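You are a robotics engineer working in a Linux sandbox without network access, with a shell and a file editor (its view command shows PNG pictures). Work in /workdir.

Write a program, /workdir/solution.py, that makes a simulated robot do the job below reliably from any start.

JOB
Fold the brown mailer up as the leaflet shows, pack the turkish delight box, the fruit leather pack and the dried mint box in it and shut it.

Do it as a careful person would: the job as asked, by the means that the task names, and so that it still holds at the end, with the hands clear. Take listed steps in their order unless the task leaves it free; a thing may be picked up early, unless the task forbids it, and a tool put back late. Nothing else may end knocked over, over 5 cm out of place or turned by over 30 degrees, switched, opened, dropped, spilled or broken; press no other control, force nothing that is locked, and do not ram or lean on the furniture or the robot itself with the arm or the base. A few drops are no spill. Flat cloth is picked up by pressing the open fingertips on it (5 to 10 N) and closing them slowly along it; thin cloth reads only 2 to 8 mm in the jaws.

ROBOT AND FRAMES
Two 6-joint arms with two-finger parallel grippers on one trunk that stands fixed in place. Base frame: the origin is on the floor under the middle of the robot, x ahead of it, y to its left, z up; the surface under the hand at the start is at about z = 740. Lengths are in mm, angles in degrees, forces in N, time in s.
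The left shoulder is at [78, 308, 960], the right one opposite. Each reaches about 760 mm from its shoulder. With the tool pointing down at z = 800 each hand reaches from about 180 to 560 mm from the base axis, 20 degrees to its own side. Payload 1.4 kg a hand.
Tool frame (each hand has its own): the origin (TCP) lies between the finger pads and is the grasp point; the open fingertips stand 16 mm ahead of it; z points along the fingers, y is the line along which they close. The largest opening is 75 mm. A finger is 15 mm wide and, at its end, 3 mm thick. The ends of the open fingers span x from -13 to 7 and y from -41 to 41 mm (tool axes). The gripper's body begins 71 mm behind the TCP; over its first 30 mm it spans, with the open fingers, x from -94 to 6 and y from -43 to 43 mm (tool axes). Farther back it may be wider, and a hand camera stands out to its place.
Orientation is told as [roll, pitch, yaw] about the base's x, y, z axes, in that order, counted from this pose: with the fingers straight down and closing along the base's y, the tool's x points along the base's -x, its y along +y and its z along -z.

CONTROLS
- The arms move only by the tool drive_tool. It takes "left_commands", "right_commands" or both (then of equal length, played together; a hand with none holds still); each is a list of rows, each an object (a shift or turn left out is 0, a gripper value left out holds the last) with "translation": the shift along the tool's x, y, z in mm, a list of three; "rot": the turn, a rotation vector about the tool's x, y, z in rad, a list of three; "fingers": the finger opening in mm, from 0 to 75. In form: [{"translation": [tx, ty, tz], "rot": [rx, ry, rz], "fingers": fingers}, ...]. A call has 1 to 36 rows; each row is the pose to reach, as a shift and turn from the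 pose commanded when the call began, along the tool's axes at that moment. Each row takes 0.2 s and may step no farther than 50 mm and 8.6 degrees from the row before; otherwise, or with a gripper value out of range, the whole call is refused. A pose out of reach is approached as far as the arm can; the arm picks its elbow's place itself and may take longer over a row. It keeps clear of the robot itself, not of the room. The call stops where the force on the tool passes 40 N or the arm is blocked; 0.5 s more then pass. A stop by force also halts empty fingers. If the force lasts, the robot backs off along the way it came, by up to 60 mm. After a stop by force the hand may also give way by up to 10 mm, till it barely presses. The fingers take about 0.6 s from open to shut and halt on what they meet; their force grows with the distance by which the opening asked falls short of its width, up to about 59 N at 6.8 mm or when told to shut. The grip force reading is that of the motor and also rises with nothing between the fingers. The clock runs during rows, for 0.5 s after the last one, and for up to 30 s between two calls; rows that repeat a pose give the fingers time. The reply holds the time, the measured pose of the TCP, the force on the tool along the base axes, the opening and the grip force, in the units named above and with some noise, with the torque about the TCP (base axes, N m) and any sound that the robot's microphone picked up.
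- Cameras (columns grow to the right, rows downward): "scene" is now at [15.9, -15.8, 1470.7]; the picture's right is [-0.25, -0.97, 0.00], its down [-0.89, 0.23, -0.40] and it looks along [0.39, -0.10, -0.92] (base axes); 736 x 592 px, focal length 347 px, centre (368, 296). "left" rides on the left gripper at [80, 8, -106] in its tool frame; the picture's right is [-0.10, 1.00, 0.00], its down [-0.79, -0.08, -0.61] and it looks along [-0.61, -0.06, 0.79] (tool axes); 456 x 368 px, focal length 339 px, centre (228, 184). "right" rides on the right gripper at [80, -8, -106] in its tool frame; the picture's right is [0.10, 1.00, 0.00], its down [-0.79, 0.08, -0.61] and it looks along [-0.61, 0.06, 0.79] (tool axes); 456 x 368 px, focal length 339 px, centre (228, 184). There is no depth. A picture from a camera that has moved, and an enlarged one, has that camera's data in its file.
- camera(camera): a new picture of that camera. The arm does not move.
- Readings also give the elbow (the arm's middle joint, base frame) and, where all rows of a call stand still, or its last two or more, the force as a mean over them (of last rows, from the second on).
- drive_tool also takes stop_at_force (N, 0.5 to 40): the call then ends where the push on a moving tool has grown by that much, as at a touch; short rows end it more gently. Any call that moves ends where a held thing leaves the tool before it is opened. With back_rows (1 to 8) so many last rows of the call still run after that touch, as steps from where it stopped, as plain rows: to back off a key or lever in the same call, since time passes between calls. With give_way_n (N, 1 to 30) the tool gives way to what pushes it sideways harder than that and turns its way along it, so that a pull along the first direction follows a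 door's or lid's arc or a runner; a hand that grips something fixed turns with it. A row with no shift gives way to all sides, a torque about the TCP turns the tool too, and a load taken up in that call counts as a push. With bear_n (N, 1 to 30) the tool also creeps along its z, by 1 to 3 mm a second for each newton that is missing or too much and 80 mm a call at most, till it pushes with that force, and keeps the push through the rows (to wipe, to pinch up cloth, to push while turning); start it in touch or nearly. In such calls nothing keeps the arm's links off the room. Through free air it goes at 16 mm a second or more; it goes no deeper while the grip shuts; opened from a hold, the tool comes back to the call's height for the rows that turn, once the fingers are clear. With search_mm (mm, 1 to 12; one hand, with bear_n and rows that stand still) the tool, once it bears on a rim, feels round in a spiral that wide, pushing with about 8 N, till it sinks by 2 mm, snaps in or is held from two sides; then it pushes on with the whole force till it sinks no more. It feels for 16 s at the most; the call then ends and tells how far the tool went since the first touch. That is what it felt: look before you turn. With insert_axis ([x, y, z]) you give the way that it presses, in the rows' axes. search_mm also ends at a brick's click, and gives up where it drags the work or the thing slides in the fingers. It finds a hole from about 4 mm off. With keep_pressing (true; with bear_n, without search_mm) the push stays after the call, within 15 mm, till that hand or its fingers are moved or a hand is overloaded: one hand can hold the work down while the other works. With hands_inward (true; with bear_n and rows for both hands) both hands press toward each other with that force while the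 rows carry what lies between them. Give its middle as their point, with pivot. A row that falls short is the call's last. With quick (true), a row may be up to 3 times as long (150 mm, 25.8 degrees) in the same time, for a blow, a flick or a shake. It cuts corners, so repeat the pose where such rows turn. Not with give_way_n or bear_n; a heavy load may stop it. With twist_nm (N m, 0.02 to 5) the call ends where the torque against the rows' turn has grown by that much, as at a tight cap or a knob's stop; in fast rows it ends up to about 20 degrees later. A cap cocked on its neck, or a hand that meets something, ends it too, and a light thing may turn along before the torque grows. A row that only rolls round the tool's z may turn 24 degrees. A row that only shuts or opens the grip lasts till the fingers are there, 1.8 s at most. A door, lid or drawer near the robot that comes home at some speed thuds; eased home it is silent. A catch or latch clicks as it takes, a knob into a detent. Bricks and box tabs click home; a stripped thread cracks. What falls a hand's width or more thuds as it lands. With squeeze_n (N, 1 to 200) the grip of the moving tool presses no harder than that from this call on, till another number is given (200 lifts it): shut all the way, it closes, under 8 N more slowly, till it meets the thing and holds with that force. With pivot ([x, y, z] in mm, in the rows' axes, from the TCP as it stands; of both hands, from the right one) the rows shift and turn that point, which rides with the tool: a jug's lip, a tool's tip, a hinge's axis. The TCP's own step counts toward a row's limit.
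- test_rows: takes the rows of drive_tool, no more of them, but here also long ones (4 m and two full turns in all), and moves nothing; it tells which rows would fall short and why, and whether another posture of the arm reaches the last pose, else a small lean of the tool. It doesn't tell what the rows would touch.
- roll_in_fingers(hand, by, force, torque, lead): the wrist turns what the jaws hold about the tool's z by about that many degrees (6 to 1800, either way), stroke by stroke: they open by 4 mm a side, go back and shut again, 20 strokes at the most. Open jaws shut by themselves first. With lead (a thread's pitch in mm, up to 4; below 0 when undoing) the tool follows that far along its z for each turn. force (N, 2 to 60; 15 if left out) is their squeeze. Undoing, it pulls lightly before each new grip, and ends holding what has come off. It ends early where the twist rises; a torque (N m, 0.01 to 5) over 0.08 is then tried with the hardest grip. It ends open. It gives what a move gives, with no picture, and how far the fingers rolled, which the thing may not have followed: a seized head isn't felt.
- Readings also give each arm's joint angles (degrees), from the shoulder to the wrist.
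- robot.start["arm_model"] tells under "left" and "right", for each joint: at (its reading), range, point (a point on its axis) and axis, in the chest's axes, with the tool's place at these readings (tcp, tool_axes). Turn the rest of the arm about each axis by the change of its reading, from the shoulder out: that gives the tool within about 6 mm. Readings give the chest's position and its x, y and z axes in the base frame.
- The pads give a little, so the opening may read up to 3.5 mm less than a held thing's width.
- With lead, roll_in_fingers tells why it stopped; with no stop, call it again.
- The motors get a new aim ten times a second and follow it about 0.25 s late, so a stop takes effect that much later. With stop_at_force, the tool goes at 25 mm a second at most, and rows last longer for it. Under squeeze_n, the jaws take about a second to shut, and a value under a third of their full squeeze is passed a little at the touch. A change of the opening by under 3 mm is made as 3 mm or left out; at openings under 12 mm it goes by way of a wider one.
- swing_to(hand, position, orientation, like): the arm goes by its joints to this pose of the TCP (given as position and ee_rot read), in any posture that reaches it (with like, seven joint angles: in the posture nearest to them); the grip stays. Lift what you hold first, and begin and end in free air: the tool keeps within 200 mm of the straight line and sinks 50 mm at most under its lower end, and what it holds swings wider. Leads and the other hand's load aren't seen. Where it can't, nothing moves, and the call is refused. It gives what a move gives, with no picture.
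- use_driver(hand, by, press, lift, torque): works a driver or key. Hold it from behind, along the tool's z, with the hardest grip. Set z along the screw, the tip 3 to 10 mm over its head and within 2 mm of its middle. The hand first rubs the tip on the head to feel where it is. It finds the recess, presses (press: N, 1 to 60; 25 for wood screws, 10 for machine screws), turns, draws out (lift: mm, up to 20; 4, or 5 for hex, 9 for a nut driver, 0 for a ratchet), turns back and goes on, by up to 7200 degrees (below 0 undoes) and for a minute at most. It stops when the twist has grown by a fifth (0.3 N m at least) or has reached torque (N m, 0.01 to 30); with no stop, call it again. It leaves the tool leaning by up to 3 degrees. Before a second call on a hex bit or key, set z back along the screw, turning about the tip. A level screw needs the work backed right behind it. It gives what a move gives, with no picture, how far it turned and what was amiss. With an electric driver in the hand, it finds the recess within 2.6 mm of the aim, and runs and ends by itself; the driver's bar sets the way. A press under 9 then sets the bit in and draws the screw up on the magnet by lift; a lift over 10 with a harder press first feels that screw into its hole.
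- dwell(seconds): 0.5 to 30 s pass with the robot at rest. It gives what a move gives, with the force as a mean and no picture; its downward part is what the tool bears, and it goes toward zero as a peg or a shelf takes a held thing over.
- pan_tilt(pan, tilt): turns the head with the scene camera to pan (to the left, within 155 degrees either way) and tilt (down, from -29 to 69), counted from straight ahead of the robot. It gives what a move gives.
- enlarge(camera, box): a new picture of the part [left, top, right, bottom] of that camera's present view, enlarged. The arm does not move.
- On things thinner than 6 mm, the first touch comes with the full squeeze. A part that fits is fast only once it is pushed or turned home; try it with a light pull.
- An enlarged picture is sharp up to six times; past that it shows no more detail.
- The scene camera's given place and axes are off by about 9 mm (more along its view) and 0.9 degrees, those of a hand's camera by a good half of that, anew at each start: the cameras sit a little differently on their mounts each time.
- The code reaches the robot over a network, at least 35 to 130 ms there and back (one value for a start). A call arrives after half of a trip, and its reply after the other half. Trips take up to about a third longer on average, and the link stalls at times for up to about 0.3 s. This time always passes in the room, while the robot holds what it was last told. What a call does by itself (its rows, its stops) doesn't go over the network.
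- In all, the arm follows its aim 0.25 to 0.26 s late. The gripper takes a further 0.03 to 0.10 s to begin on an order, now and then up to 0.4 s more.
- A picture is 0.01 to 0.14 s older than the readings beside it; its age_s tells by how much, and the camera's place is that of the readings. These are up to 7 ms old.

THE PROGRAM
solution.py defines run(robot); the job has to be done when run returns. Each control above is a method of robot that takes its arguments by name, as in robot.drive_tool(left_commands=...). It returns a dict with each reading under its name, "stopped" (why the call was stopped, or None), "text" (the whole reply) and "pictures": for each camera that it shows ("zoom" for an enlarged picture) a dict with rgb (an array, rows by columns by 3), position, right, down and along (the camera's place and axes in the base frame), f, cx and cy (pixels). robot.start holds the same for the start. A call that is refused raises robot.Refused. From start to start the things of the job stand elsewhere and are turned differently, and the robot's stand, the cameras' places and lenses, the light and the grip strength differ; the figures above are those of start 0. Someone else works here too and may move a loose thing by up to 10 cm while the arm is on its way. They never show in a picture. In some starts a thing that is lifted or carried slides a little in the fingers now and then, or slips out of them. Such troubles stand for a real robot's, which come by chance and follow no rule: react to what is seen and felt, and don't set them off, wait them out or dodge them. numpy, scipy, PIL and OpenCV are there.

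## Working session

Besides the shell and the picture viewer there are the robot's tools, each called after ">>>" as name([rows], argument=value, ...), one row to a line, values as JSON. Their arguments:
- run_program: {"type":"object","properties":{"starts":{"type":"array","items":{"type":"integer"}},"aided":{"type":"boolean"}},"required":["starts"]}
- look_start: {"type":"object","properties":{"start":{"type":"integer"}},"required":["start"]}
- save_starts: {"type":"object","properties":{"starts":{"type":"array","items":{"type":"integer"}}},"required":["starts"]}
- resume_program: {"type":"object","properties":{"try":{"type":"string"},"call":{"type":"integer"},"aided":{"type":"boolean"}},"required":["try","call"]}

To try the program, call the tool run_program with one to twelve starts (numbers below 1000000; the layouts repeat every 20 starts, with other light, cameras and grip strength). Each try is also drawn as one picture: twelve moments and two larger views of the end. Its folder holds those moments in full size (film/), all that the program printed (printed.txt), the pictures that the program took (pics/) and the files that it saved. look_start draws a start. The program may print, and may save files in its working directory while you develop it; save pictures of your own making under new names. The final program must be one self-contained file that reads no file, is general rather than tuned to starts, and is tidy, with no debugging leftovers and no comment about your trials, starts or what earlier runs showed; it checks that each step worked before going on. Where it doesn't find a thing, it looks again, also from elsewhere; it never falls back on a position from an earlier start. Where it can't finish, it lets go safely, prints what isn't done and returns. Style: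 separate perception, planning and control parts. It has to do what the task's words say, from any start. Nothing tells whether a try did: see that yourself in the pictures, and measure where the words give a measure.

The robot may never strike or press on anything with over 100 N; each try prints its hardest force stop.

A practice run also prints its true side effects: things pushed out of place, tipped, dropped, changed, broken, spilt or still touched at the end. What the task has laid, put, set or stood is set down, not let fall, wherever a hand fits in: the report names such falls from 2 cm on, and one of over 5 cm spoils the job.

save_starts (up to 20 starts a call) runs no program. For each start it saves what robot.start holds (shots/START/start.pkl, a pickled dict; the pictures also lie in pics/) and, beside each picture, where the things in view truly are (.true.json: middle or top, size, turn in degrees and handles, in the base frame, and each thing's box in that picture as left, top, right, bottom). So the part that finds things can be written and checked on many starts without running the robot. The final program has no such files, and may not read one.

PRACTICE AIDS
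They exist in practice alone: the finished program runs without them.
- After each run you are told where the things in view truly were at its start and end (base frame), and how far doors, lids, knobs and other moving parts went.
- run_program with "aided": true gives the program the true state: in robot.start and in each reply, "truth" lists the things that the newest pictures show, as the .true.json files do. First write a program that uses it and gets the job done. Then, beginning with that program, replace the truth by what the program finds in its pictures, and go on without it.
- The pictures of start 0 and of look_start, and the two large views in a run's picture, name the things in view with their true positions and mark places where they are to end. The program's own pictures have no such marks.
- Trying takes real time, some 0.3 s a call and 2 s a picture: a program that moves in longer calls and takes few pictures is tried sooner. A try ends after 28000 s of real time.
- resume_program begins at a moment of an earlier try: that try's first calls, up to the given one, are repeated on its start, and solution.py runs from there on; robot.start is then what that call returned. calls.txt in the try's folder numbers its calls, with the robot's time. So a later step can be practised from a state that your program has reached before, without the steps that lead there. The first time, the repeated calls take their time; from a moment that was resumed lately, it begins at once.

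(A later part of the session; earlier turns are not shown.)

```bash
cd /workdir && ls && ls dev runs && cat mk.sh && cat dev/c_control.py
```

```text
__pycache__
dev
mk.sh
pics
runs
shots
solution.py
start0
tmp
z.sh
dev:
c_control.py
d_aid.py
e1.py
e2.py
e3.py
e4.py
f_fold.py
fake.py
io.py
kin.py
lib0.py
mont.py
rect.py
shape.py
x.py

runs:
002_start2
003_start7
004_start7
005_start7
006_start7
007_start7
008_start7
009_start7
010_start7
011_start7
012_start7
013_start7
014_start7
015_start7
016_start7
017_start7
018_start7
019_start7
020_start7
021_start7
022_start7
023_start7
024_start7
#!/bin/bash
# mk.sh file [try number, call] : builds solution.py, with the arm state of that moment
cd /workdir; cat dev/c_control.py dev/d_aid.py dev/f_fold.py "$1" > solution.py
if [ -n "$2" ]; then python3 - "$2" "$3" >> solution.py <<'P'
import sys,glob,pickle,base64
d=glob.glob(f'/workdir/runs/{sys.argv[1]}_*')[0]
t=float([l.split()[1] for l in open(d+'/calls.txt') if l.split()[0]==sys.argv[2]][0])
L=pickle.load(open(d+'/states.pkl','rb')); j=max((k for k in L if k[0]<=t+.06),key=lambda k:k[0])
print('STATES=',base64.b64encode(pickle.dumps({j:L[j]})))
P
fi
python3 -m py_compile solution.py
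import numpy as np
from collections import namedtuple
from scipy.spatial.transform import Rotation

HANDS = ('left', 'right')
SIDE = {'left': -1, 'right': 1}
OTHER = {'left': 'right', 'right': 'left'}
UP = np.array([0., 0., 1.])


def vec(*a):
    return np.array(a, float)


def unit(a):
    a = np.asarray(a, float)
    return a / np.linalg.norm(a)


def turn(axis, deg):
    return Rotation.from_rotvec(unit(axis) * np.radians(deg)).as_matrix()


def rotvec(m):
    return Rotation.from_matrix(m).as_rotvec()


def sin(deg):
    return np.sin(np.radians(deg))


def cos(deg):
    return np.cos(np.radians(deg))


def tool_axes(along, camera_side):
    """Tool orientation from the way the fingers point and the side its camera is on."""
    z = unit(along)
    x = unit(np.asarray(camera_side, float) - np.dot(camera_side, z) * z)
    return np.column_stack([x, np.cross(z, x), z])


# ---------------------------------------------------------------- kinematics

UPPER_ARM, FOREARM, WRIST_LINK, ELBOW_BEND = 264.0, 252.2, 74.0, 13.76
TIP = vec(0, 0, 16)                     # fingertips in the tool frame
WRIST = vec(-44.1, 0, -166.3)           # wrist centre in the tool frame
POINTING_DOWN = np.diag([-1., 1., -1.])
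JOINT_RANGE = np.array([[-148, 173], [-88, 118], [24, 175], [-88, 88], [2, 178], [-118, 118]], float)
JOINT_STIFFNESS = vec(80, 80, 80, 11, 11, 11)          # N m / rad
JOINT_DEAD_BAND = vec(.3, .65, .45, .4, .4, .1)        # degrees lost to friction


def shoulder(hand):
    return vec(60, -300 * SIDE[hand], 960)


def inverse(hand, tip, rot):
    """Joint angles that put the fingertips at tip, or None out of reach."""
    s = SIDE[hand]
    wrist = tip + rot @ (WRIST - TIP) - shoulder(hand)
    swing = np.degrees(np.arctan2(wrist[1], wrist[0]))
    out, across = vec(cos(swing), sin(swing), 0), vec(-sin(swing), cos(swing), 0)
    z = rot[:, 2]
    link = unit(z - (z @ across) * across)
    joint = wrist - WRIST_LINK * link
    r, h = joint @ out - 20, joint[2]
    d = np.hypot(r, h)
    if d >= UPPER_ARM + FOREARM:
        return None
    lift = 90 - np.degrees(np.arctan2(h, r) + np.arccos((UPPER_ARM ** 2 + d * d - FOREARM ** 2) / (2 * UPPER_ARM * d)))
    elbow = 180 + ELBOW_BEND - np.degrees(np.arccos((UPPER_ARM ** 2 + FOREARM ** 2 - d * d) / (2 * UPPER_ARM * FOREARM)))
    pitch = 180 - np.degrees(np.arctan2(link @ out, -link[2])) - lift - elbow
    yaw = 90 - s * np.degrees(np.arctan2(z @ across, z @ link))
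    x0 = np.cross(across, link)
    roll = s * np.degrees(np.arctan2(rot[:, 0] @ np.cross(z, x0), rot[:, 0] @ x0))
    return vec(s * swing, lift, elbow, pitch, yaw, roll)


def forward(hand, q, aside=0.):
    """Fingertip place, tool orientation and the Jacobian (m / rad) of a point so far aside along the closing line."""
    s = SIDE[hand]
    out, across = vec(cos(s * q[0]), sin(s * q[0]), 0), vec(-sin(s * q[0]), cos(s * q[0]), 0)

    def link(deg):
        return sin(deg) * out + cos(deg) * UP
    base = shoulder(hand)
    lift = base + 20 * out
    elbow = lift + UPPER_ARM * link(q[1])
    pitch = elbow + FOREARM * link(q[1] + q[2] - ELBOW_BEND)
    last = link(q[1] + q[2] + q[3])
    wrist = pitch + WRIST_LINK * last
    z = cos(s * (90 - q[4])) * last + sin(s * (90 - q[4])) * across
    x0 = np.cross(across, last)
    x = cos(s * q[5]) * x0 + sin(s * q[5]) * np.cross(z, x0)
    rot = np.column_stack([x, np.cross(z, x), z])
    tip = wrist - rot @ (WRIST - TIP)
    axes = [(base, s * UP), (lift, across), (elbow, across), (pitch, across), (wrist, s * x0), (wrist, s * z)]
    return tip, rot, np.column_stack([np.cross(a, tip + aside * rot[:, 1] - o) / 1000 for o, a in axes])


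def joint_margin(hand, tip, rot):
    q = inverse(hand, tip, rot)
    return -90. if q is None else min((q - JOINT_RANGE[:, 0]).min(), (JOINT_RANGE[:, 1] - q).min())


def reachable(hand, tip, rot, margin=4):
    """The orientation, leaned outward as little as the arm needs to reach tip."""
    across = np.cross(tip - shoulder(hand), UP)
    for lean in np.arange(0, 60, .5):
        leaned = turn(across, lean) @ rot
        if joint_margin(hand, tip, leaned) >= margin:
            return leaned
    raise Failure('a place is out of reach of the %s hand: %s' % (hand, np.round(tip)))


# ------------------------------------------------------------------- control

class Failure(Exception):
    """A step that could not be done."""


Way = namedtuple('Way', 'tip rot grip force aside', defaults=(None, None, (0, 0, 0), 0.))
Way.__doc__ = 'Where the fingertips shall be, the tool orientation, the opening and the force to exert there.'


class Arms:
    """Moves the fingertips along paths, aiming off by what friction and the wanted force bend the soft joints."""

    def __init__(self, robot):
        self.robot = robot
        self.reading = robot.start
        self.aim, self.goal, self.drift = {}, {}, {}
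        for hand in HANDS:
            self.restart(hand)

    def restart(self, hand):
        self.aim[hand] = self.pose(hand)
        self.goal[hand] = Way(*self.pose(hand), self.goal[hand].grip if hand in self.goal else self.width(hand), np.zeros(3))
        self.drift[hand] = np.zeros(6)

    def pose(self, hand):
        rot = Rotation.from_euler('xyz', self.reading[hand + '_ee_rot'], degrees=True).as_matrix() @ POINTING_DOWN
        return np.array(self.reading[hand + '_position']) + rot @ TIP, rot

    def tip(self, hand):
        return self.pose(hand)[0]

    def width(self, hand):
        return float(np.clip(self.reading[hand + '_gripper_width'], 0, 75))

    def force(self, hand):
        return np.array(self.reading.get(hand + '_mean force', self.reading[hand + '_force']))

    def push(self, hand):
        """The force that the fingertips exert, reckoned from how far the joints are bent."""
        q = inverse(hand, *self.pose(hand))
        bent = inverse(hand, *self.aim[hand]) - q - self.drift[hand]
        noise = JOINT_STIFFNESS * np.radians(JOINT_DEAD_BAND + .1)
        return np.linalg.lstsq(forward(hand, q, self.goal[hand].aside)[2].T / noise[:, None], JOINT_STIFFNESS * np.radians(bent) / noise, rcond=None)[0]

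    def _steps(self, hand, path, step):
        steps, a = [], self.goal[hand]
        for b in path:
            b = Way(np.asarray(b.tip, float), a.rot if b.rot is None else b.rot,
                    a.grip if b.grip is None else b.grip, np.asarray(b.force, float), b.aside)
            spin = rotvec(a.rot.T @ b.rot)
            n = int(np.ceil(max(1, np.linalg.norm(b.tip - a.tip) / step, np.linalg.norm(b.force - a.force) / (1 + step / 6),
                                np.degrees(np.linalg.norm(spin)) / min(7, 2 + step / 3), abs(b.grip - a.grip) / 25)))
            for t in np.arange(1, n + 1) / n:
                steps.append(Way(a.tip + t * (b.tip - a.tip), a.rot @ Rotation.from_rotvec(t * spin).as_matrix(),
                                 a.grip + t * (b.grip - a.grip), a.force + t * (b.force - a.force), a.aside + t * (b.aside - a.aside)))
            a = b
        return steps

    def _aims(self, hand, steps):
        last = self.goal[hand]
        before = inverse(hand, last.tip, reachable(hand, last.tip, last.rot, 0 if joint_margin(hand, last.tip, last.rot) < 0 else 4))
        aims, drift, (tip0, rot0) = [], self.drift[hand], self.aim[hand]
        for way in steps:
            q = inverse(hand, way.tip, reachable(hand, way.tip, way.rot))
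            drift = np.clip(drift + 3 * (q - before), -JOINT_DEAD_BAND, JOINT_DEAD_BAND)
            before = q
            bend = np.degrees(forward(hand, q, way.aside)[2].T @ way.force / JOINT_STIFFNESS)
            tip, rot, _ = forward(hand, np.clip(q + drift + bend, JOINT_RANGE[:, 0] - [0, 0, 6, 0, 0, 0], JOINT_RANGE[:, 1]))
            spin = rotvec(rot0.T @ rot)
            n = int(np.ceil(max(1, np.linalg.norm(tip - tip0) / 46, np.degrees(np.linalg.norm(spin)) / 8.3)))
            for t in np.arange(1, n + 1) / n:
                aims.append((tip0 + t * (tip - tip0), rot0 @ Rotation.from_rotvec(t * spin).as_matrix(), way, drift))
            tip0, rot0 = tip, rot
        return aims

    def move(self, paths, step=35, rest=0, **options):
        """Play {hand: [Way, ...]} at up to step mm a row, then rest for so many rows."""
        aims = {hand: self._aims(hand, self._steps(hand, path, step)) for hand, path in paths.items()}
        count = max(len(a) for a in aims.values()) + rest
        for first in range(0, count, 36):
            rows, ends = {}, {}
            for hand, a in aims.items():
                tip0, rot0 = self.aim[hand]
                chunk = [a[min(i, len(a) - 1)] for i in range(first, min(first + 36, count))]
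                rows[hand + '_commands'] = [
                    {'translation': (rot0.T @ (tip - rot @ TIP - tip0) + TIP).tolist(),
                     'rot': rotvec(rot0.T @ rot).tolist(), 'fingers': float(way.grip)} for tip, rot, way, _ in chunk]
                ends[hand] = chunk[-1]
            self.reading = self.robot.drive_tool(**rows, **options)
            for hand, (tip, rot, way, drift) in ends.items():
                self.aim[hand], self.goal[hand], self.drift[hand] = (tip, rot), way, drift
            self.after(ends)
        return self.reading

    def after(self, ends):
        text = self.reading['text']
        if self.reading['stopped'] or 'short' in text:
            print('!!!', self.reading['stopped'], [l for l in text.split('\n') if not l.startswith(('left_', 'right_', 'chest', 'head', 'time'))])
            for hand in ends:
                self.restart(hand)
            raise Failure('stopped')
        extra = [l for l in text.split('\n') if not l.startswith(('left', 'right', 'chest', 'head', 'time'))]
        if extra: print('   >>', extra)
```

```bash
cd /workdir && cat dev/d_aid.py && cat dev/f_fold.py && cat dev/x.py
```

```text
import pickle
np.set_printoptions(precision=1, suppress=True, linewidth=200)
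class Frame:
    def __init__(s,x,y,yaw):
        s.R=turn(UP,yaw); s.o=vec(x,y,740)
    def P(s,u,v,z): return s.o+s.R@vec(u,v,z)
    def inv(s,p): return s.R.T@(np.array(p)-s.o)
    def tool(s,z,x): return s.R@tool_axes(z,x)
    def way(s,p,rot=None,grip=None,force=(0,0,0),aside=0.): return Way(s.P(*p),rot,grip,s.R@vec(*force),aside)
SHORT={'front wall':'F','back wall':'B','lid':'lid','tuck flap':'tuck'}
class Aid:
    def __init__(s,robot,arms):
        s.robot=robot; s.arms=arms; s.T={}; s.cam=None; s.note(robot.start)
    def note(s,r):
        s.new={t['name']:t for t in r.get('truth',[])}; s.T.update(s.new)
        if 'scene' in r.get('pictures',{}): s.cam=r['pictures']['scene']
    def frame(s):
        if 'brown mailer' not in s.T: s.note(s.robot.camera(camera='scene'))
        t=s.T['brown mailer']; return Frame(t['centre'][0],t['centre'][1],t['yaw'])
    def look(s,tag='',P=(0,20,50),half=120,hands=HANDS):
        if s.cam is None: s.note(s.robot.camera(camera='scene'))
        c=s.cam; M=s.frame(); d=M.P(*P)-c['position']; z=d@c['along']; x=c['cx']+c['f']*(d@c['right'])/z; y=c['cy']+c['f']*(d@c['down'])/z
        x=np.clip(x,half,736-half); y=np.clip(y,half*.8,592-half*.8)
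        s.note(s.robot.enlarge(camera='scene',box=[int(x-half),int(y-half*.8),int(x+half),int(y+half*.8)])); M=s.frame()
        A={SHORT.get(n[13:],''.join(w[0] for w in n[13:].split())):round(t['now']) for n,t in sorted(s.new.items()) if 'now' in t and abs(t['now'])>0.6}
        m=s.T['brown mailer']
        print(f"[{tag}]",' '.join(f'{k}={v}' for k,v in A.items()),'|',m['centre'],m['yaw'],m['tilt'],'|',*[f"{h[0]}:{M.inv(s.arms.tip(h))} e{M.R.T@(s.arms.tip(h)-s.arms.goal[h].tip)} F{M.R.T@s.arms.push(h)}" for h in hands])
        return M
import base64
class DevArms(Arms):
    """keeps its state by time so that a resumed try knows the commanded pose"""
    def __init__(s,robot):
        super().__init__(robot); s.log={}
        t=robot.start['time_s']
        if t>0:
            k=(tuple(robot.start['left_position']),tuple(robot.start['right_position']))
            L=pickle.loads(base64.b64decode(STATES)); j=min(L,key=lambda j:abs(j[0]-t)+np.abs(np.array(j[1:])-k).sum())
            s.aim,g,s.drift,s.extra=L[j]; s.goal={h:Way(*w) for h,w in g.items()}; print('state',j[0],t,np.abs(np.array(j[1:])-k).max().round(2))
    extra=None
    def after(s,ends):
        r=s.reading
        s.log[(round(r['time_s'],1),tuple(r['left_position']),tuple(r['right_position']))]=(dict(s.aim),{h:tuple(w) for h,w in s.goal.items()},dict(s.drift),s.extra)
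        pickle.dump(s.log,open('states.pkl','wb'))
        super().after(ends)
def lean(M,hand,side=0,back=0,camera='out'):
    """tool leaning to its own side and toward the robot by so many degrees"""
    s=SIDE[hand]; z=vec(-s*np.tan(np.radians(side)),np.tan(np.radians(back)),-1)
    return M.tool(z,(s,0,0) if camera=='out' else (0,-1,0))
def hold(A,M,hand,u,v,rot,force=14):
    A.move({hand:[M.way((u,v,130),rot,0),M.way((u,v,15))]})
    A.move({hand:[M.way((u,v,3)),M.way((u,v,3),force=(0,0,-force))]},step=10)
def padway(M,rot,grip,out):
    """ways for the end of the finger that lies toward out"""
    y=M.R.T@rot[:,1]; off=y*np.sign(y@out)*grip/2
    return (lambda p,force=(0,0,0): M.way(np.array(p)-off,rot,grip,force)),off
def lift_edge(A,M,h,hinge,out,length,rot,deg=44,push=5,across=1.3,grip=40):
    hinge=vec(*hinge,0); out=vec(*out,0); P=hinge+out*(length+10); W,off=padway(M,rot,grip,out)
    A.move({h:[W(P+20*UP)]})
    A.move({h:[W(P+2*UP),W(P+2*UP,-2*UP)]},step=6)
    z=(M.inv(A.tip(h))+off)[2]; E=hinge+out*(length-2)+z*UP
    A.move({h:[W(E,-2*UP-out*2.5),W(E,-2.5*UP-out*push)]},step=6)
    at=M.inv(A.tip(h))+off; print('  edge z',z.round(1),at,'off',((at-hinge)@out-length).round(1))
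    hinge=hinge+out*((at-hinge)@out-length)+at[2]*UP
    e=lambda a: cos(a)*out+sin(a)*UP; n=lambda a: cos(a)*UP-sin(a)*out
    A.move({h:[W(hinge+length*e(a),-push*e(a)+n(a)*across*min(1,a/12)) for a in np.arange(0,deg+1,4)]},step=10)
    return lambda: A.move({h:[W(hinge+length*e(deg)),W(hinge+length*e(deg)+15*out+10*UP)]},step=15)
def drag(A,D,M,G,force=7):
    pts={'left':(-125,0),'right':(125,0)}
    A.move({h:[M.way((*pts[h],130),lean(M,h,10,0,'front'),0),M.way((*pts[h],15))] for h in HANDS})
    A.move({h:[M.way((*pts[h],3)),M.way((*pts[h],3),force=(0,0,-force))] for h in HANDS},step=10)
    y0=np.degrees(np.arctan2(M.R[1,0],M.R[0,0])); y1=np.degrees(np.arctan2(G.R[1,0],G.R[0,0]))
    Fs=[Frame(*(M.o+(G.o-M.o)*t)[:2],y0+(y1-y0)*t) for t in np.linspace(0,1,6)[1:]]
    def f(h):
        d=unit(G.P(*pts[h],0)-M.P(*pts[h],0)); return d*force*.4-force*UP
    A.move({h:[Way(F.P(*pts[h],3),lean(F,h,10,0,'front'),0,f(h)) for F in Fs] for h in HANDS},step=15)
    A.move({h:[G.way((*pts[h],3)),G.way((*pts[h],130))] for h in HANDS},step=20)
    return D.look('dragged',half=200)
def pincer(A,M,h,edge,out,rot,deg=45,squeeze=10,press=25,D=None):
    """rot: upright orientation, closing along out"""
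    edge=vec(*edge,0); out=vec(*out,0); axis=M.R@np.cross(out,UP); sg=np.sign((M.R.T@rot[:,1])@out)
    def W(p,which,a,grip,force=(0,0,0),share=1,half=37.5):
        R=turn(axis,a)@rot
        return M.way(np.array(p)-which*sg*half*(M.R.T@R[:,1]),R,grip,force,share*which*sg*half)
    P=edge+6*out
    A.move({h:[W(P+60*UP,1,-8,75),W(P+15*UP,1,-8,75)]})
    A.move({h:[W(P+2*UP,1,-8,75),W(P+2*UP,1,-8,75,-2*UP)]},step=6)
    at=lambda which: M.inv(A.tip(h)+which*sg*A.width(h)/2*A.pose(h)[1][:,1])
    z=at(1)[2]; P=edge-6*out+z*UP
    A.move({h:[W(P,1,-8,75,-2*UP-3*out)]},step=6); P=at(1); print('  pad at',P-edge,z.round(1))
    Q=P-75*out+3*UP
    A.move({h:[W(P,1,-2,75,-4*UP),W(Q,-1,-2,75,-press*UP,0)]},step=12); print('  tips',at(1),at(-1),M.R.T@A.push(h))
    if D: D.look('pressed',hands=[])
    A.move({h:[W(Q,-1,-2,55,-press*UP,0)]},rest=4,squeeze_n=squeeze); print('  width',A.width(h))
    path=[W(Q,-1,-2,55,-press*UP,1,36)]
    for a in np.arange(2,deg+1,4):
        path.append(W(Q,-1,a,55,-press*UP,1,36))
        if D:
            A.move({h:path},step=10); path=[]; D.look(a,hands=[]); print('  tips',at(1),at(-1),A.width(h),A.reading[h+'_gripper_force']); a<20 and A.robot.enlarge(camera=h,box=[100,100,380,324])
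    if path: A.move({h:path},step=10)
    A.move({h:[W(Q,-1,deg,75),W(Q+40*UP,-1,deg,75),W(Q+100*UP,-1,0,75)]},step=20,squeeze_n=200)
def swing(A,M,h,H,out,rot,until,holder=None,down=28,squeeze=4,limit=20,stride=9,D=None):
    H=vec(*H); out=vec(*out,0); along=np.cross(UP,out); e=lambda a: cos(a)*out+sin(a)*UP; n=lambda a: cos(a)*UP-sin(a)*out
    for k in range(40):
        p=M.inv(A.tip(h))-H; a=np.degrees(np.arctan2(p@UP,p@out)); a+=360*(a<-90); r=np.hypot(p@UP,p@out)
        f=M.R.T@A.push(h); t=np.clip(f@n(a),0,limit)
        if D and k%2==0: D.look(f'a={a:.0f} r={r:.0f} t={f@n(a):.1f} c={-f@e(a):.1f}',hands=[])
        if a>until-2 or t>=limit: break
        b=min(a+stride,until); F=(t+.4)*n(b)-(squeeze+.15*t)*e(b)
        paths={h:[M.way(H+r*e(b),rot(b),0,F)]}
        if holder: paths[holder]=[A.goal[holder]._replace(force=M.R@(-(F@out)*out-down*UP))]
        A.move(paths,step=25)
    return a,r
def run(robot):
    A=DevArms(robot); D=Aid(robot,A); M=D.frame()
    h='right'; u=25; R=lean(M,h,12,20)
    RL=M.tool((.45,-.35,-1),(-1,0,0))
    A.move({'left':[M.way((u,30,130),RL,0)],h:[M.way((u,-140,100),R,0)]})
    hold(A,M,'left',u,30,RL,28)
    A.move({h:[M.way((u,-137,30),R),M.way((u,-135,6))]},step=15); D.look('free',hands=HANDS)
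    A.move({h:[M.way((u,-120,6)),M.way((u,-120,6),force=(0,4,-1))]},step=6)
    swing(A,M,h,(u,-56.5,-8),(0,-1),lambda a:R,70,'left',D=D)
    a,r=swing(A,M,h,(u,-56.5,2),(0,-1),lambda a:R,172,'left',D=D); D.look('end')
    W=lambda a: (u,-56.5-r*cos(a),1.5+r*sin(a))
    A.move({h:[M.way(W(a),force=vec(0,sin(a),cos(a))*(a-90)/10) for a in (160,140,120,100)]+[M.way(W(70)),M.way((u,-100,130))],'left':[A.goal['left']._replace(force=-20*UP)]},step=12); M=D.look('rest',hands=[h])
```

```bash
cd /workdir && cat dev/fake.py && cat dev/shape.py && cat z.sh && cat dev/mont.py && cat dev/io.py
```

```text
"""dry run of solution.py: reach, arm-arm gap (on commanded poses), plate and table clearance"""
import sys,pickle,copy
exec(open('/workdir/dev/shape.py').read())
src=open('/workdir/solution.py').read(); G={}
exec(compile(src,'solution.py','exec'),G)
X0=[float(a) for a in sys.argv[1:4]] or [390,-50,-88]
st=pickle.load(open('/workdir/shots/7/start.pkl','rb'))
class Robot:
    start=st
    class Refused(Exception): pass
    def drive_tool(s,**k): return dict(st)
    def dwell(s,**k): return dict(st)
    camera=enlarge=pan_tilt=dwell
class FakeArms(G['Arms']):
    n=0; extra=None
    def pose(s,h):
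        if h in getattr(s,'goal',{}): w=s.goal[h]; return w.tip,G['reachable'](h,w.tip,w.rot)
        return super().pose(h)
    def push(s,h): return s.goal[h].force
    def width(s,h): return s.goal[h].grip if h in s.goal else 75
    def after(s,ends): pass
    def move(s,paths,step=35,rest=0,**o):
        aims={h:s._aims(h,s._steps(h,p,step)) for h,p in paths.items()}; n=max(len(a) for a in aims.values()); worst=(1e9,); pl=(1e9,); tb=(1e9,)
        for i in sorted(set(list(range(0,n,3))+[n-1])):
            cur={h:(aims[h][min(i,len(aims[h])-1)] if h in aims else (*s.aim[h],s.goal[h])) for h in HANDS}
            P={h:parts(h,c[0],c[1],c[2].grip) for h,c in cur.items()}
            g=gap(P['left'],P['right'])
            if len(g)>1: worst=min(worst,(g[0]-(20 if 'fore' in g or 'j4' in g else 0),*g[1:],i))
            for h in aims:
                for k,Q in P[h].items():
                    if k!='fore': pl=min(pl,(np.hypot(np.maximum(Q[:,0]-150,0),np.maximum(abs(Q[:,2]-885)-15,0)).min(),h,k,i))
                w=cur[h][2]
                for k,Q in parts(h,w.tip,G['reachable'](h,w.tip,w.rot),w.grip).items():
                    if k!='fing': tb=min(tb,(Q[:,2].min()-740,h,k,i))
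        s.n+=1; f=sys._getframe(1); msg=[]
        if worst[0]<25: msg.append(f'ARMS {worst[0]:.0f} {worst[1:]}/{n}')
        if pl[0]<25: msg.append(f'PLATE {pl[0]:.0f} {pl[1:]}/{n}')
        if tb[0]<12: msg.append(f'TABLE {tb[0]:.0f} {tb[1:]}/{n}')
        for h,a in aims.items():
            le=max(np.degrees(np.linalg.norm(rotvec(w.rot.T@G['reachable'](h,w.tip,w.rot)))) for _,_,w,_ in a)
            if le>1: msg.append(f'{h} leans {le:.0f}')
        if msg: print(f'move {s.n} {f.f_code.co_name}:{f.f_lineno}',*msg)
        return super().move(paths,step,rest,**o)
class FakeAid:
    def __init__(s,r,a): s.M=G['Frame'](*X0); s.T={t['name']:t for t in __import__('json').load(open('/workdir/shots/7/pics/000_scene.true.json'))['things']}
    def frame(s): return s.M
    def look(s,*a,**k): return s.M
G['DevArms']=FakeArms; G['Aid']=FakeAid; G['print']=lambda *a,**k:None
G['run'](Robot()); print('dry run done')
exec(open('/workdir/dev/c_control.py').read())
from scipy.spatial import cKDTree
def _box(x0,x1,y0,y1,z0,z1,d=8):
    g=[np.linspace(a,b,max(2,int((b-a)/d)+1)) for a,b in ((x0,x1),(y0,y1),(z0,z1))]
    P=np.stack(np.meshgrid(*g,indexing='ij'),-1).reshape(-1,3)
    k=(P[:,0]==x0)|(P[:,0]==x1)|(P[:,1]==y0)|(P[:,1]==y1)|(P[:,2]==z0)|(P[:,2]==z1)
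    return P[k]
def _cyl(a,b,r,d=9):
    L=np.linalg.norm(b-a); e=(b-a)/L; p=unit(np.cross(e,[.3,.5,.81])); q=np.cross(e,p); out=[]
    for t in np.linspace(0,L,int(L/d)+2):
        for rr in ((r,r*.6,r*.2) if t in (0,L) else (r,)):
            an=np.linspace(0,2*np.pi,max(3,int(2*np.pi*rr/d)),endpoint=False)
            out.append(a+t*e+rr*(np.outer(np.cos(an),p)+np.outer(np.sin(an),q)))
    return np.vstack(out)
def fingers(grip=0):
    out=[]
    for z in np.r_[np.arange(16,-20,-3),np.arange(-20,-72,-6)]:
        d=16-z; x0=np.interp(d,[0,10,30,87],[-5,-11,-28,-84]); th=np.interp(d,[0,40,87],[3,13,38])
        for x in np.linspace(x0,6,max(3,int((6-x0)/5))):
            for s in (-1,1):
                out+=[(x,s*(grip/2+th),z)]+([(x,s*grip/2,z)] if grip else [])
        for y in np.linspace(0,th,max(2,int(th/5)+1))[:-1]:
            for s in (-1,1): out+=[(x0,s*(grip/2+y),z),(6,s*(grip/2+y),z)]
    return np.array(out)
PLATE=_box(-94,6,-43,43,-92,-71); CYL=_cyl(vec(-44,0,-92),vec(-44,0,-195),29)
def parts(hand,tip,rot,grip=0):
    s=SIDE[hand]; q=inverse(hand,tip,rot); tcp=tip-rot@TIP; T=lambda P: tcp+P@rot.T
    out,across=vec(cos(s*q[0]),sin(s*q[0]),0),vec(-sin(s*q[0]),cos(s*q[0]),0)
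    link=lambda d: sin(d)*out+cos(d)*UP
    elbow=shoulder(hand)+20*out+UPPER_ARM*link(q[1]); pitch=elbow+FOREARM*link(q[1]+q[2]-ELBOW_BEND); last=link(q[1]+q[2]+q[3]); wrist=pitch+WRIST_LINK*last; x0=np.cross(across,last)
    cy=-8*s
    return {'fing':T(fingers(grip)),'plate':T(PLATE),'cyl':T(CYL),'cam':T(np.vstack([_box(72,98,cy-13,cy+13,-128,-102),_cyl(vec(-15,cy,-130),vec(80,cy,-118),6)])),
      'j5':_cyl(wrist-25*x0,wrist-80*x0,31),'j4':_cyl(pitch-35*across,pitch+35*across,33),'fore':_cyl(pitch,elbow,32,14)}
def gap(a,b):
    best=(1e9,)
    for n,P in a.items():
        t=cKDTree(P)
        for m,Q in b.items():
            d=t.query(Q,distance_upper_bound=min(best[0],200))[0].min()
            if d<best[0]: best=(d,n,m)
    return best
#!/bin/bash
# z.sh [run number] [cols] [scale] [sed selection]
d=$(ls -d runs/${1:-}* | tail -1)
python3 dev/mont.py tmp/a.png ${2:-3} ${3:-0.6} $(ls $d/pics/*zoom.png | sed -n "${4:-p}")
import sys,glob
from PIL import Image, ImageDraw
# usage: mont.py out cols scale files...
out,cols,sc=sys.argv[1],int(sys.argv[2]),float(sys.argv[3]); fs=sys.argv[4:]
w,h=int(736*sc),int(592*sc)
W=Image.new('RGB',(w*cols,h*((len(fs)+cols-1)//cols)))
for i,f in enumerate(fs):
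    im=Image.open(f).convert('RGB').resize((w,h),Image.LANCZOS); ImageDraw.Draw(im).text((3,3),f.split('/')[-1],fill=(255,255,0))
    W.paste(im,((i%cols)*w,(i//cols)*h))
W.save(out)
import json,cv2,numpy as np
def loadpic(f):
    c={k:(np.array(v) if isinstance(v,list) else v) for k,v in json.load(open(f[:-4]+'.json')).items()}; c['rgb']=cv2.imread(f)[:,:,::-1].copy(); return c
def proj(c,P):
    d=np.asarray(P,float)-c['position']; w=d@c['along']; return np.stack([c['cx']+c['f']*(d@c['right'])/w,c['cy']+c['f']*(d@c['down'])/w],-1)
```

View /workdir/start0/pics/000_scene.png

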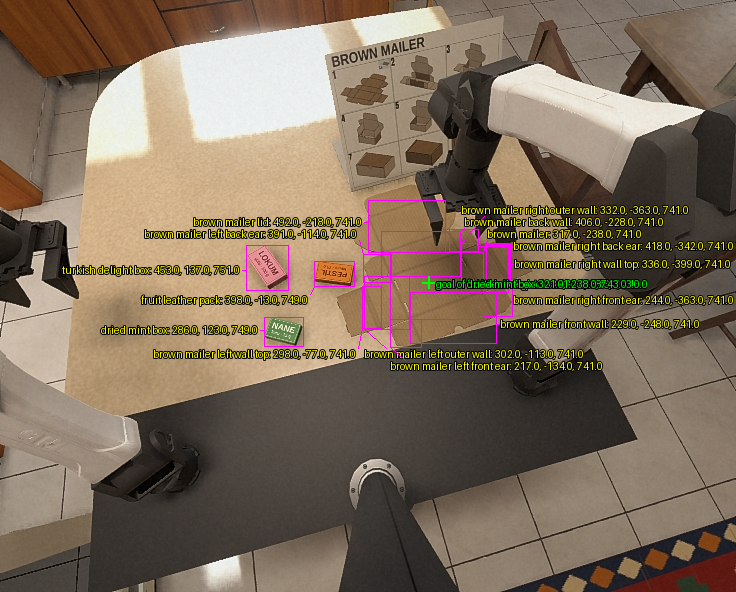

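```bash
cd /workdir && ls tmp | head -50; ls runs/002_start2/pics | head -30; ls runs/023_start7 runs/023_start7/pics | head -60
```

```text
a.png
b.png
geo.py
m0.png
m1.png
m2.png
m3.png
m4.png
t.py
000_left.json
000_left.png
000_right.json
000_right.png
000_scene.json
000_scene.png
002_scene.json
002_scene.png
003_zoom.json
003_zoom.png
004_zoom.json
004_zoom.png
005_zoom.json
005_zoom.png
006_zoom.json
006_zoom.png
007_zoom.json
007_zoom.png
008_zoom.json
008_zoom.png
009_zoom.json
009_zoom.png
010_zoom.json
010_zoom.png
011_zoom.json
011_zoom.png
runs/023_start7:
calls.txt
film
film.png
pics
printed.txt
solution.py
states.pkl

runs/023_start7/pics:
013_scene.json
013_scene.png
014_zoom.json
014_zoom.png
018_zoom.json
018_zoom.png
019_zoom.json
019_zoom.png
021_zoom.json
021_zoom.png
022_zoom.json
022_zoom.png
024_zoom.json
024_zoom.png
025_zoom.json
025_zoom.png
027_zoom.json
027_zoom.png
028_zoom.json
028_zoom.png
031_zoom.json
031_zoom.png
032_zoom.json
032_zoom.png
034_zoom.json
034_zoom.png
036_zoom.json
036_zoom.png
038_zoom.json
038_zoom.png
041_zoom.json
041_zoom.png
043_zoom.json
043_zoom.png
```

```bash
cd /workdir && ./z.sh 002 3 0.6
```

```text
(no output)
```

View /workdir/tmp/a.png

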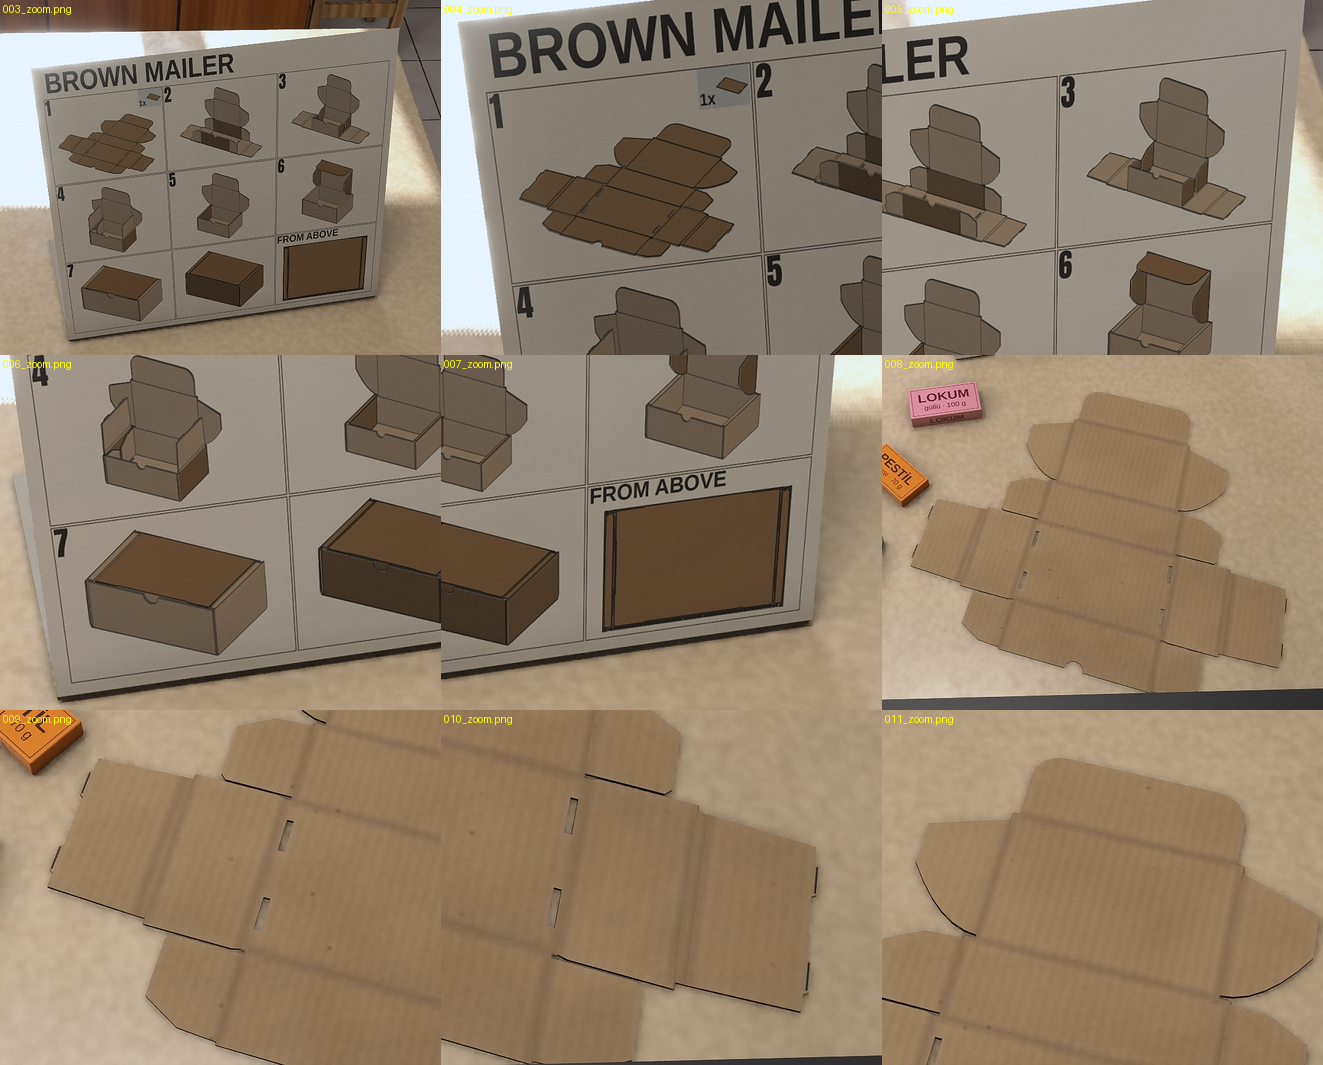

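```bash
cd /workdir && sed -i 's/RL=M.tool((.45,-.35,-1),(-1,0,0))/RL=M.tool((1,-.55,-.8),(-.55,-1,0))/' dev/x.py && ./mk.sh dev/x.py && python3 dev/fake.py 395 -49 -85
```

```text
move 4 run:339 PLATE 21 ('right', 'plate', 3)/7
dry run done
```

```bash
cd /workdir && ./mk.sh dev/x.py 023 37
```

```text
(no output)
```

>>> resume_program(try="023_start7", call=37, aided=true)

```text
start 7: the program crashed; ended at 59 s after 15 calls; force stops 0; side effects: parcel is still touched; parcel front is still touched; picture: runs/025_start7/film.png
truly, at the start (base frame, mm): brown mailer middle [322.0, -32.0, 741.0], turned -76.0 degrees; turkish delight box middle [512.0, 265.0, 751.0], turned 23.0 degrees; brown mailer inside top [326.0, -31.0, 743.0], turned -76.0 degrees; fruit leather pack middle [563.0, 176.0, 749.0], turned 8.0 degrees; dried mint box middle [366.0, 329.0, 749.0], turned 113.0 degrees; brown mailer right outer wall middle [352.0, -155.0, 741.0], turned to -0.0 degrees (shut 90.0, open 0.0); brown mailer front wall middle [236.0, -53.0, 741.0], turned to 0.0 degrees (shut 90.0, open 0.0); brown mailer back wall middle [409.0, -11.0, 741.0], turned to -0.0 degrees (shut 90.0, open 0.0); brown mailer right front ear middle [265.0, -165.0, 741.0], turned to -0.0 degrees (shut 90.0, open 0.0); brown mailer right back ear middle [435.0, -123.0, 741.0], turned to 0.0 degrees (shut 90.0, open 0.0); brown mailer right wall top middle [361.0, -189.0, 741.0], turned to 0.0 degrees (shut 90.0, open 0.0); brown mailer right inner wall middle [369.0, -224.0, 741.0], turned to 0.0 degrees (shut 90.0, open 0.0); brown mailer left outer wall middle [293.0, 90.0, 741.0], turned to -0.0 degrees (shut 90.0, open 0.0); brown mailer left inner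 wall middle [276.0, 159.0, 741.0], turned to 0.0 degrees (shut 90.0, open 0.0); brown mailer left front ear middle [210.0, 59.0, 741.0], turned to -0.0 degrees (shut 90.0, open 0.0); brown mailer left back ear middle [380.0, 100.0, 741.0], turned to 0.0 degrees (shut 90.0, open 0.0)
truly, at the end (base frame, mm): brown mailer middle [399.0, -50.0, 747.0], turned -85.0 degrees; turkish delight box middle [512.0, 265.0, 751.0], turned 23.0 degrees; brown mailer inside top [403.0, -50.0, 748.0], turned -85.0 degrees; fruit leather pack middle [563.0, 176.0, 749.0], turned 8.0 degrees; dried mint box middle [366.0, 329.0, 749.0], turned 113.0 degrees; brown mailer front wall middle [316.0, -58.0, 769.0], turned to 28.0 degrees (shut 90.0, open 0.0); brown mailer back wall middle [487.0, -42.0, 742.0], turned to 3.4 degrees (shut 90.0, open 0.0); brown mailer right front ear middle [327.0, -172.0, 768.0], turned to 0.0 degrees (shut 90.0, open 0.0); brown mailer right back ear middle [497.0, -156.0, 742.0], turned to 0.0 degrees (shut 90.0, open 0.0); brown mailer right outer wall middle [411.0, -175.0, 747.0], turned to 0.1 degrees (shut 90.0, open 0.0); brown mailer left back ear middle [475.0, 73.0, 742.0], turned to 0.0 degrees (shut 90.0, open 0.0); brown mailer left outer wall middle [387.0, 75.0, 747.0], turned to 0.1 degrees (shut 90.0, open 0.0); brown mailer lid middle [574.0, -33.0, 741.0], turned to 1.1 degrees (shut 90.0, open 0.0); brown mailer left front ear middle [305.0, 57.0, 768.0], turned to 0.0 degrees (shut 90.0, open 0.0); brown mailer right wall top middle [414.0, -211.0, 747.0], turned to 0.1 degrees (shut 90.0, open 0.0); brown mailer right lid wing middle [584.0, -139.0, 742.0], turned to 0.0 degrees (shut 90.0, open 0.0)
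truly, parts that move: brown mailer right outer wall turns from 90 (shut) to 0 (open) degrees: -0 at the start, -0 to 0.2 on the way, 0.1 at the end; brown mailer front wall turns from 90 (shut) to 0 (open) degrees: 0 at the start, 0 to 41.7 on the way, 28 at the end; brown mailer back wall turns from 90 (shut) to 0 (open) degrees: -0 at the start, -0 to 3.4 on the way, 3.4 at the end; brown mailer right front ear turns from 90 (shut) to 0 (open) degrees: -0 at the start, -0 to -0 on the way, 0 at the end; brown mailer right back ear turns from 90 (shut) to 0 (open) degrees: 0 at the start, 0 to 0 on the way, 0 at the end; brown mailer right wall top turns from 90 (shut) to 0 (open) degrees: 0 at the start, 0 to 0.1 on the way, 0.1 at the end; brown mailer right inner wall turns from 90 (shut) to 0 (open) degrees: 0 at the start, 0 to 0 on the way, -0 at the end; brown mailer left outer wall turns from 90 (shut) to 0 (open) degrees: -0 at the start, -0 to 0.1 on the way, 0.1 at the end
state 42.0 42.1 0.2
[free] F=15 | [395.0, -49.0, 741.0] -85.0 0 | l:[23.7 25.9 -3.7] e[-1.3 -4.1 -6.7] F[ -0.4   0.4 -26.9] r:[  27.7 -136.3    3.8] e[ 2.7 -1.3 -2.2] F[-0.2 -0.4  1.6]
[a=14 r=62 t=-0.8 c=4.6] F=15 | [395.0, -49.0, 741.0] -85.0 0 |
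[a=32 r=62 t=0.6 c=5.0] F=31 | [395.0, -49.0, 741.0] -85.0 0 |
[a=43 r=62 t=2.6 c=4.1] F=42 | [395.0, -49.0, 742.0] -85.0 0 |
!!! stopped in row 1 (left hand): the arm was blocked; the commanded pose is now the measured one ["left joints allow a turn about the tool's z of: [130.0, -110.0]", "right joints allow a turn about the tool's z of: [170.0, -70.0]", 'stops so far: 1', 'stopped in row 1 (left hand): the arm was blocked; the commanded pose is now the measured one']
Traceback (most recent call last):
  File "solution.py", line 341, in run
    swing(A,M,h,(u,-56.5,-8),(0,-1),lambda a:R,70,'left',D=D)
    ~~~~~^^^^^^^^^^^^^^^^^^^^^^^^^^^^^^^^^^^^^^^^^^^^^^^^^^^^
  File "solution.py", line 331, in swing
    A.move(paths,step=25)
    ~~~~~~^^^^^^^^^^^^^^^
  File "solution.py", line 209, in move
    self.after(ends)
    ~~~~~~~~~~^^^^^^
  File "solution.py", line 264, in after
    super().after(ends)
    ~~~~~~~~~~~~~^^^^^^
  File "solution.py", line 218, in after
    raise Failure('stopped')
<run_path>.Failure: stopped
```

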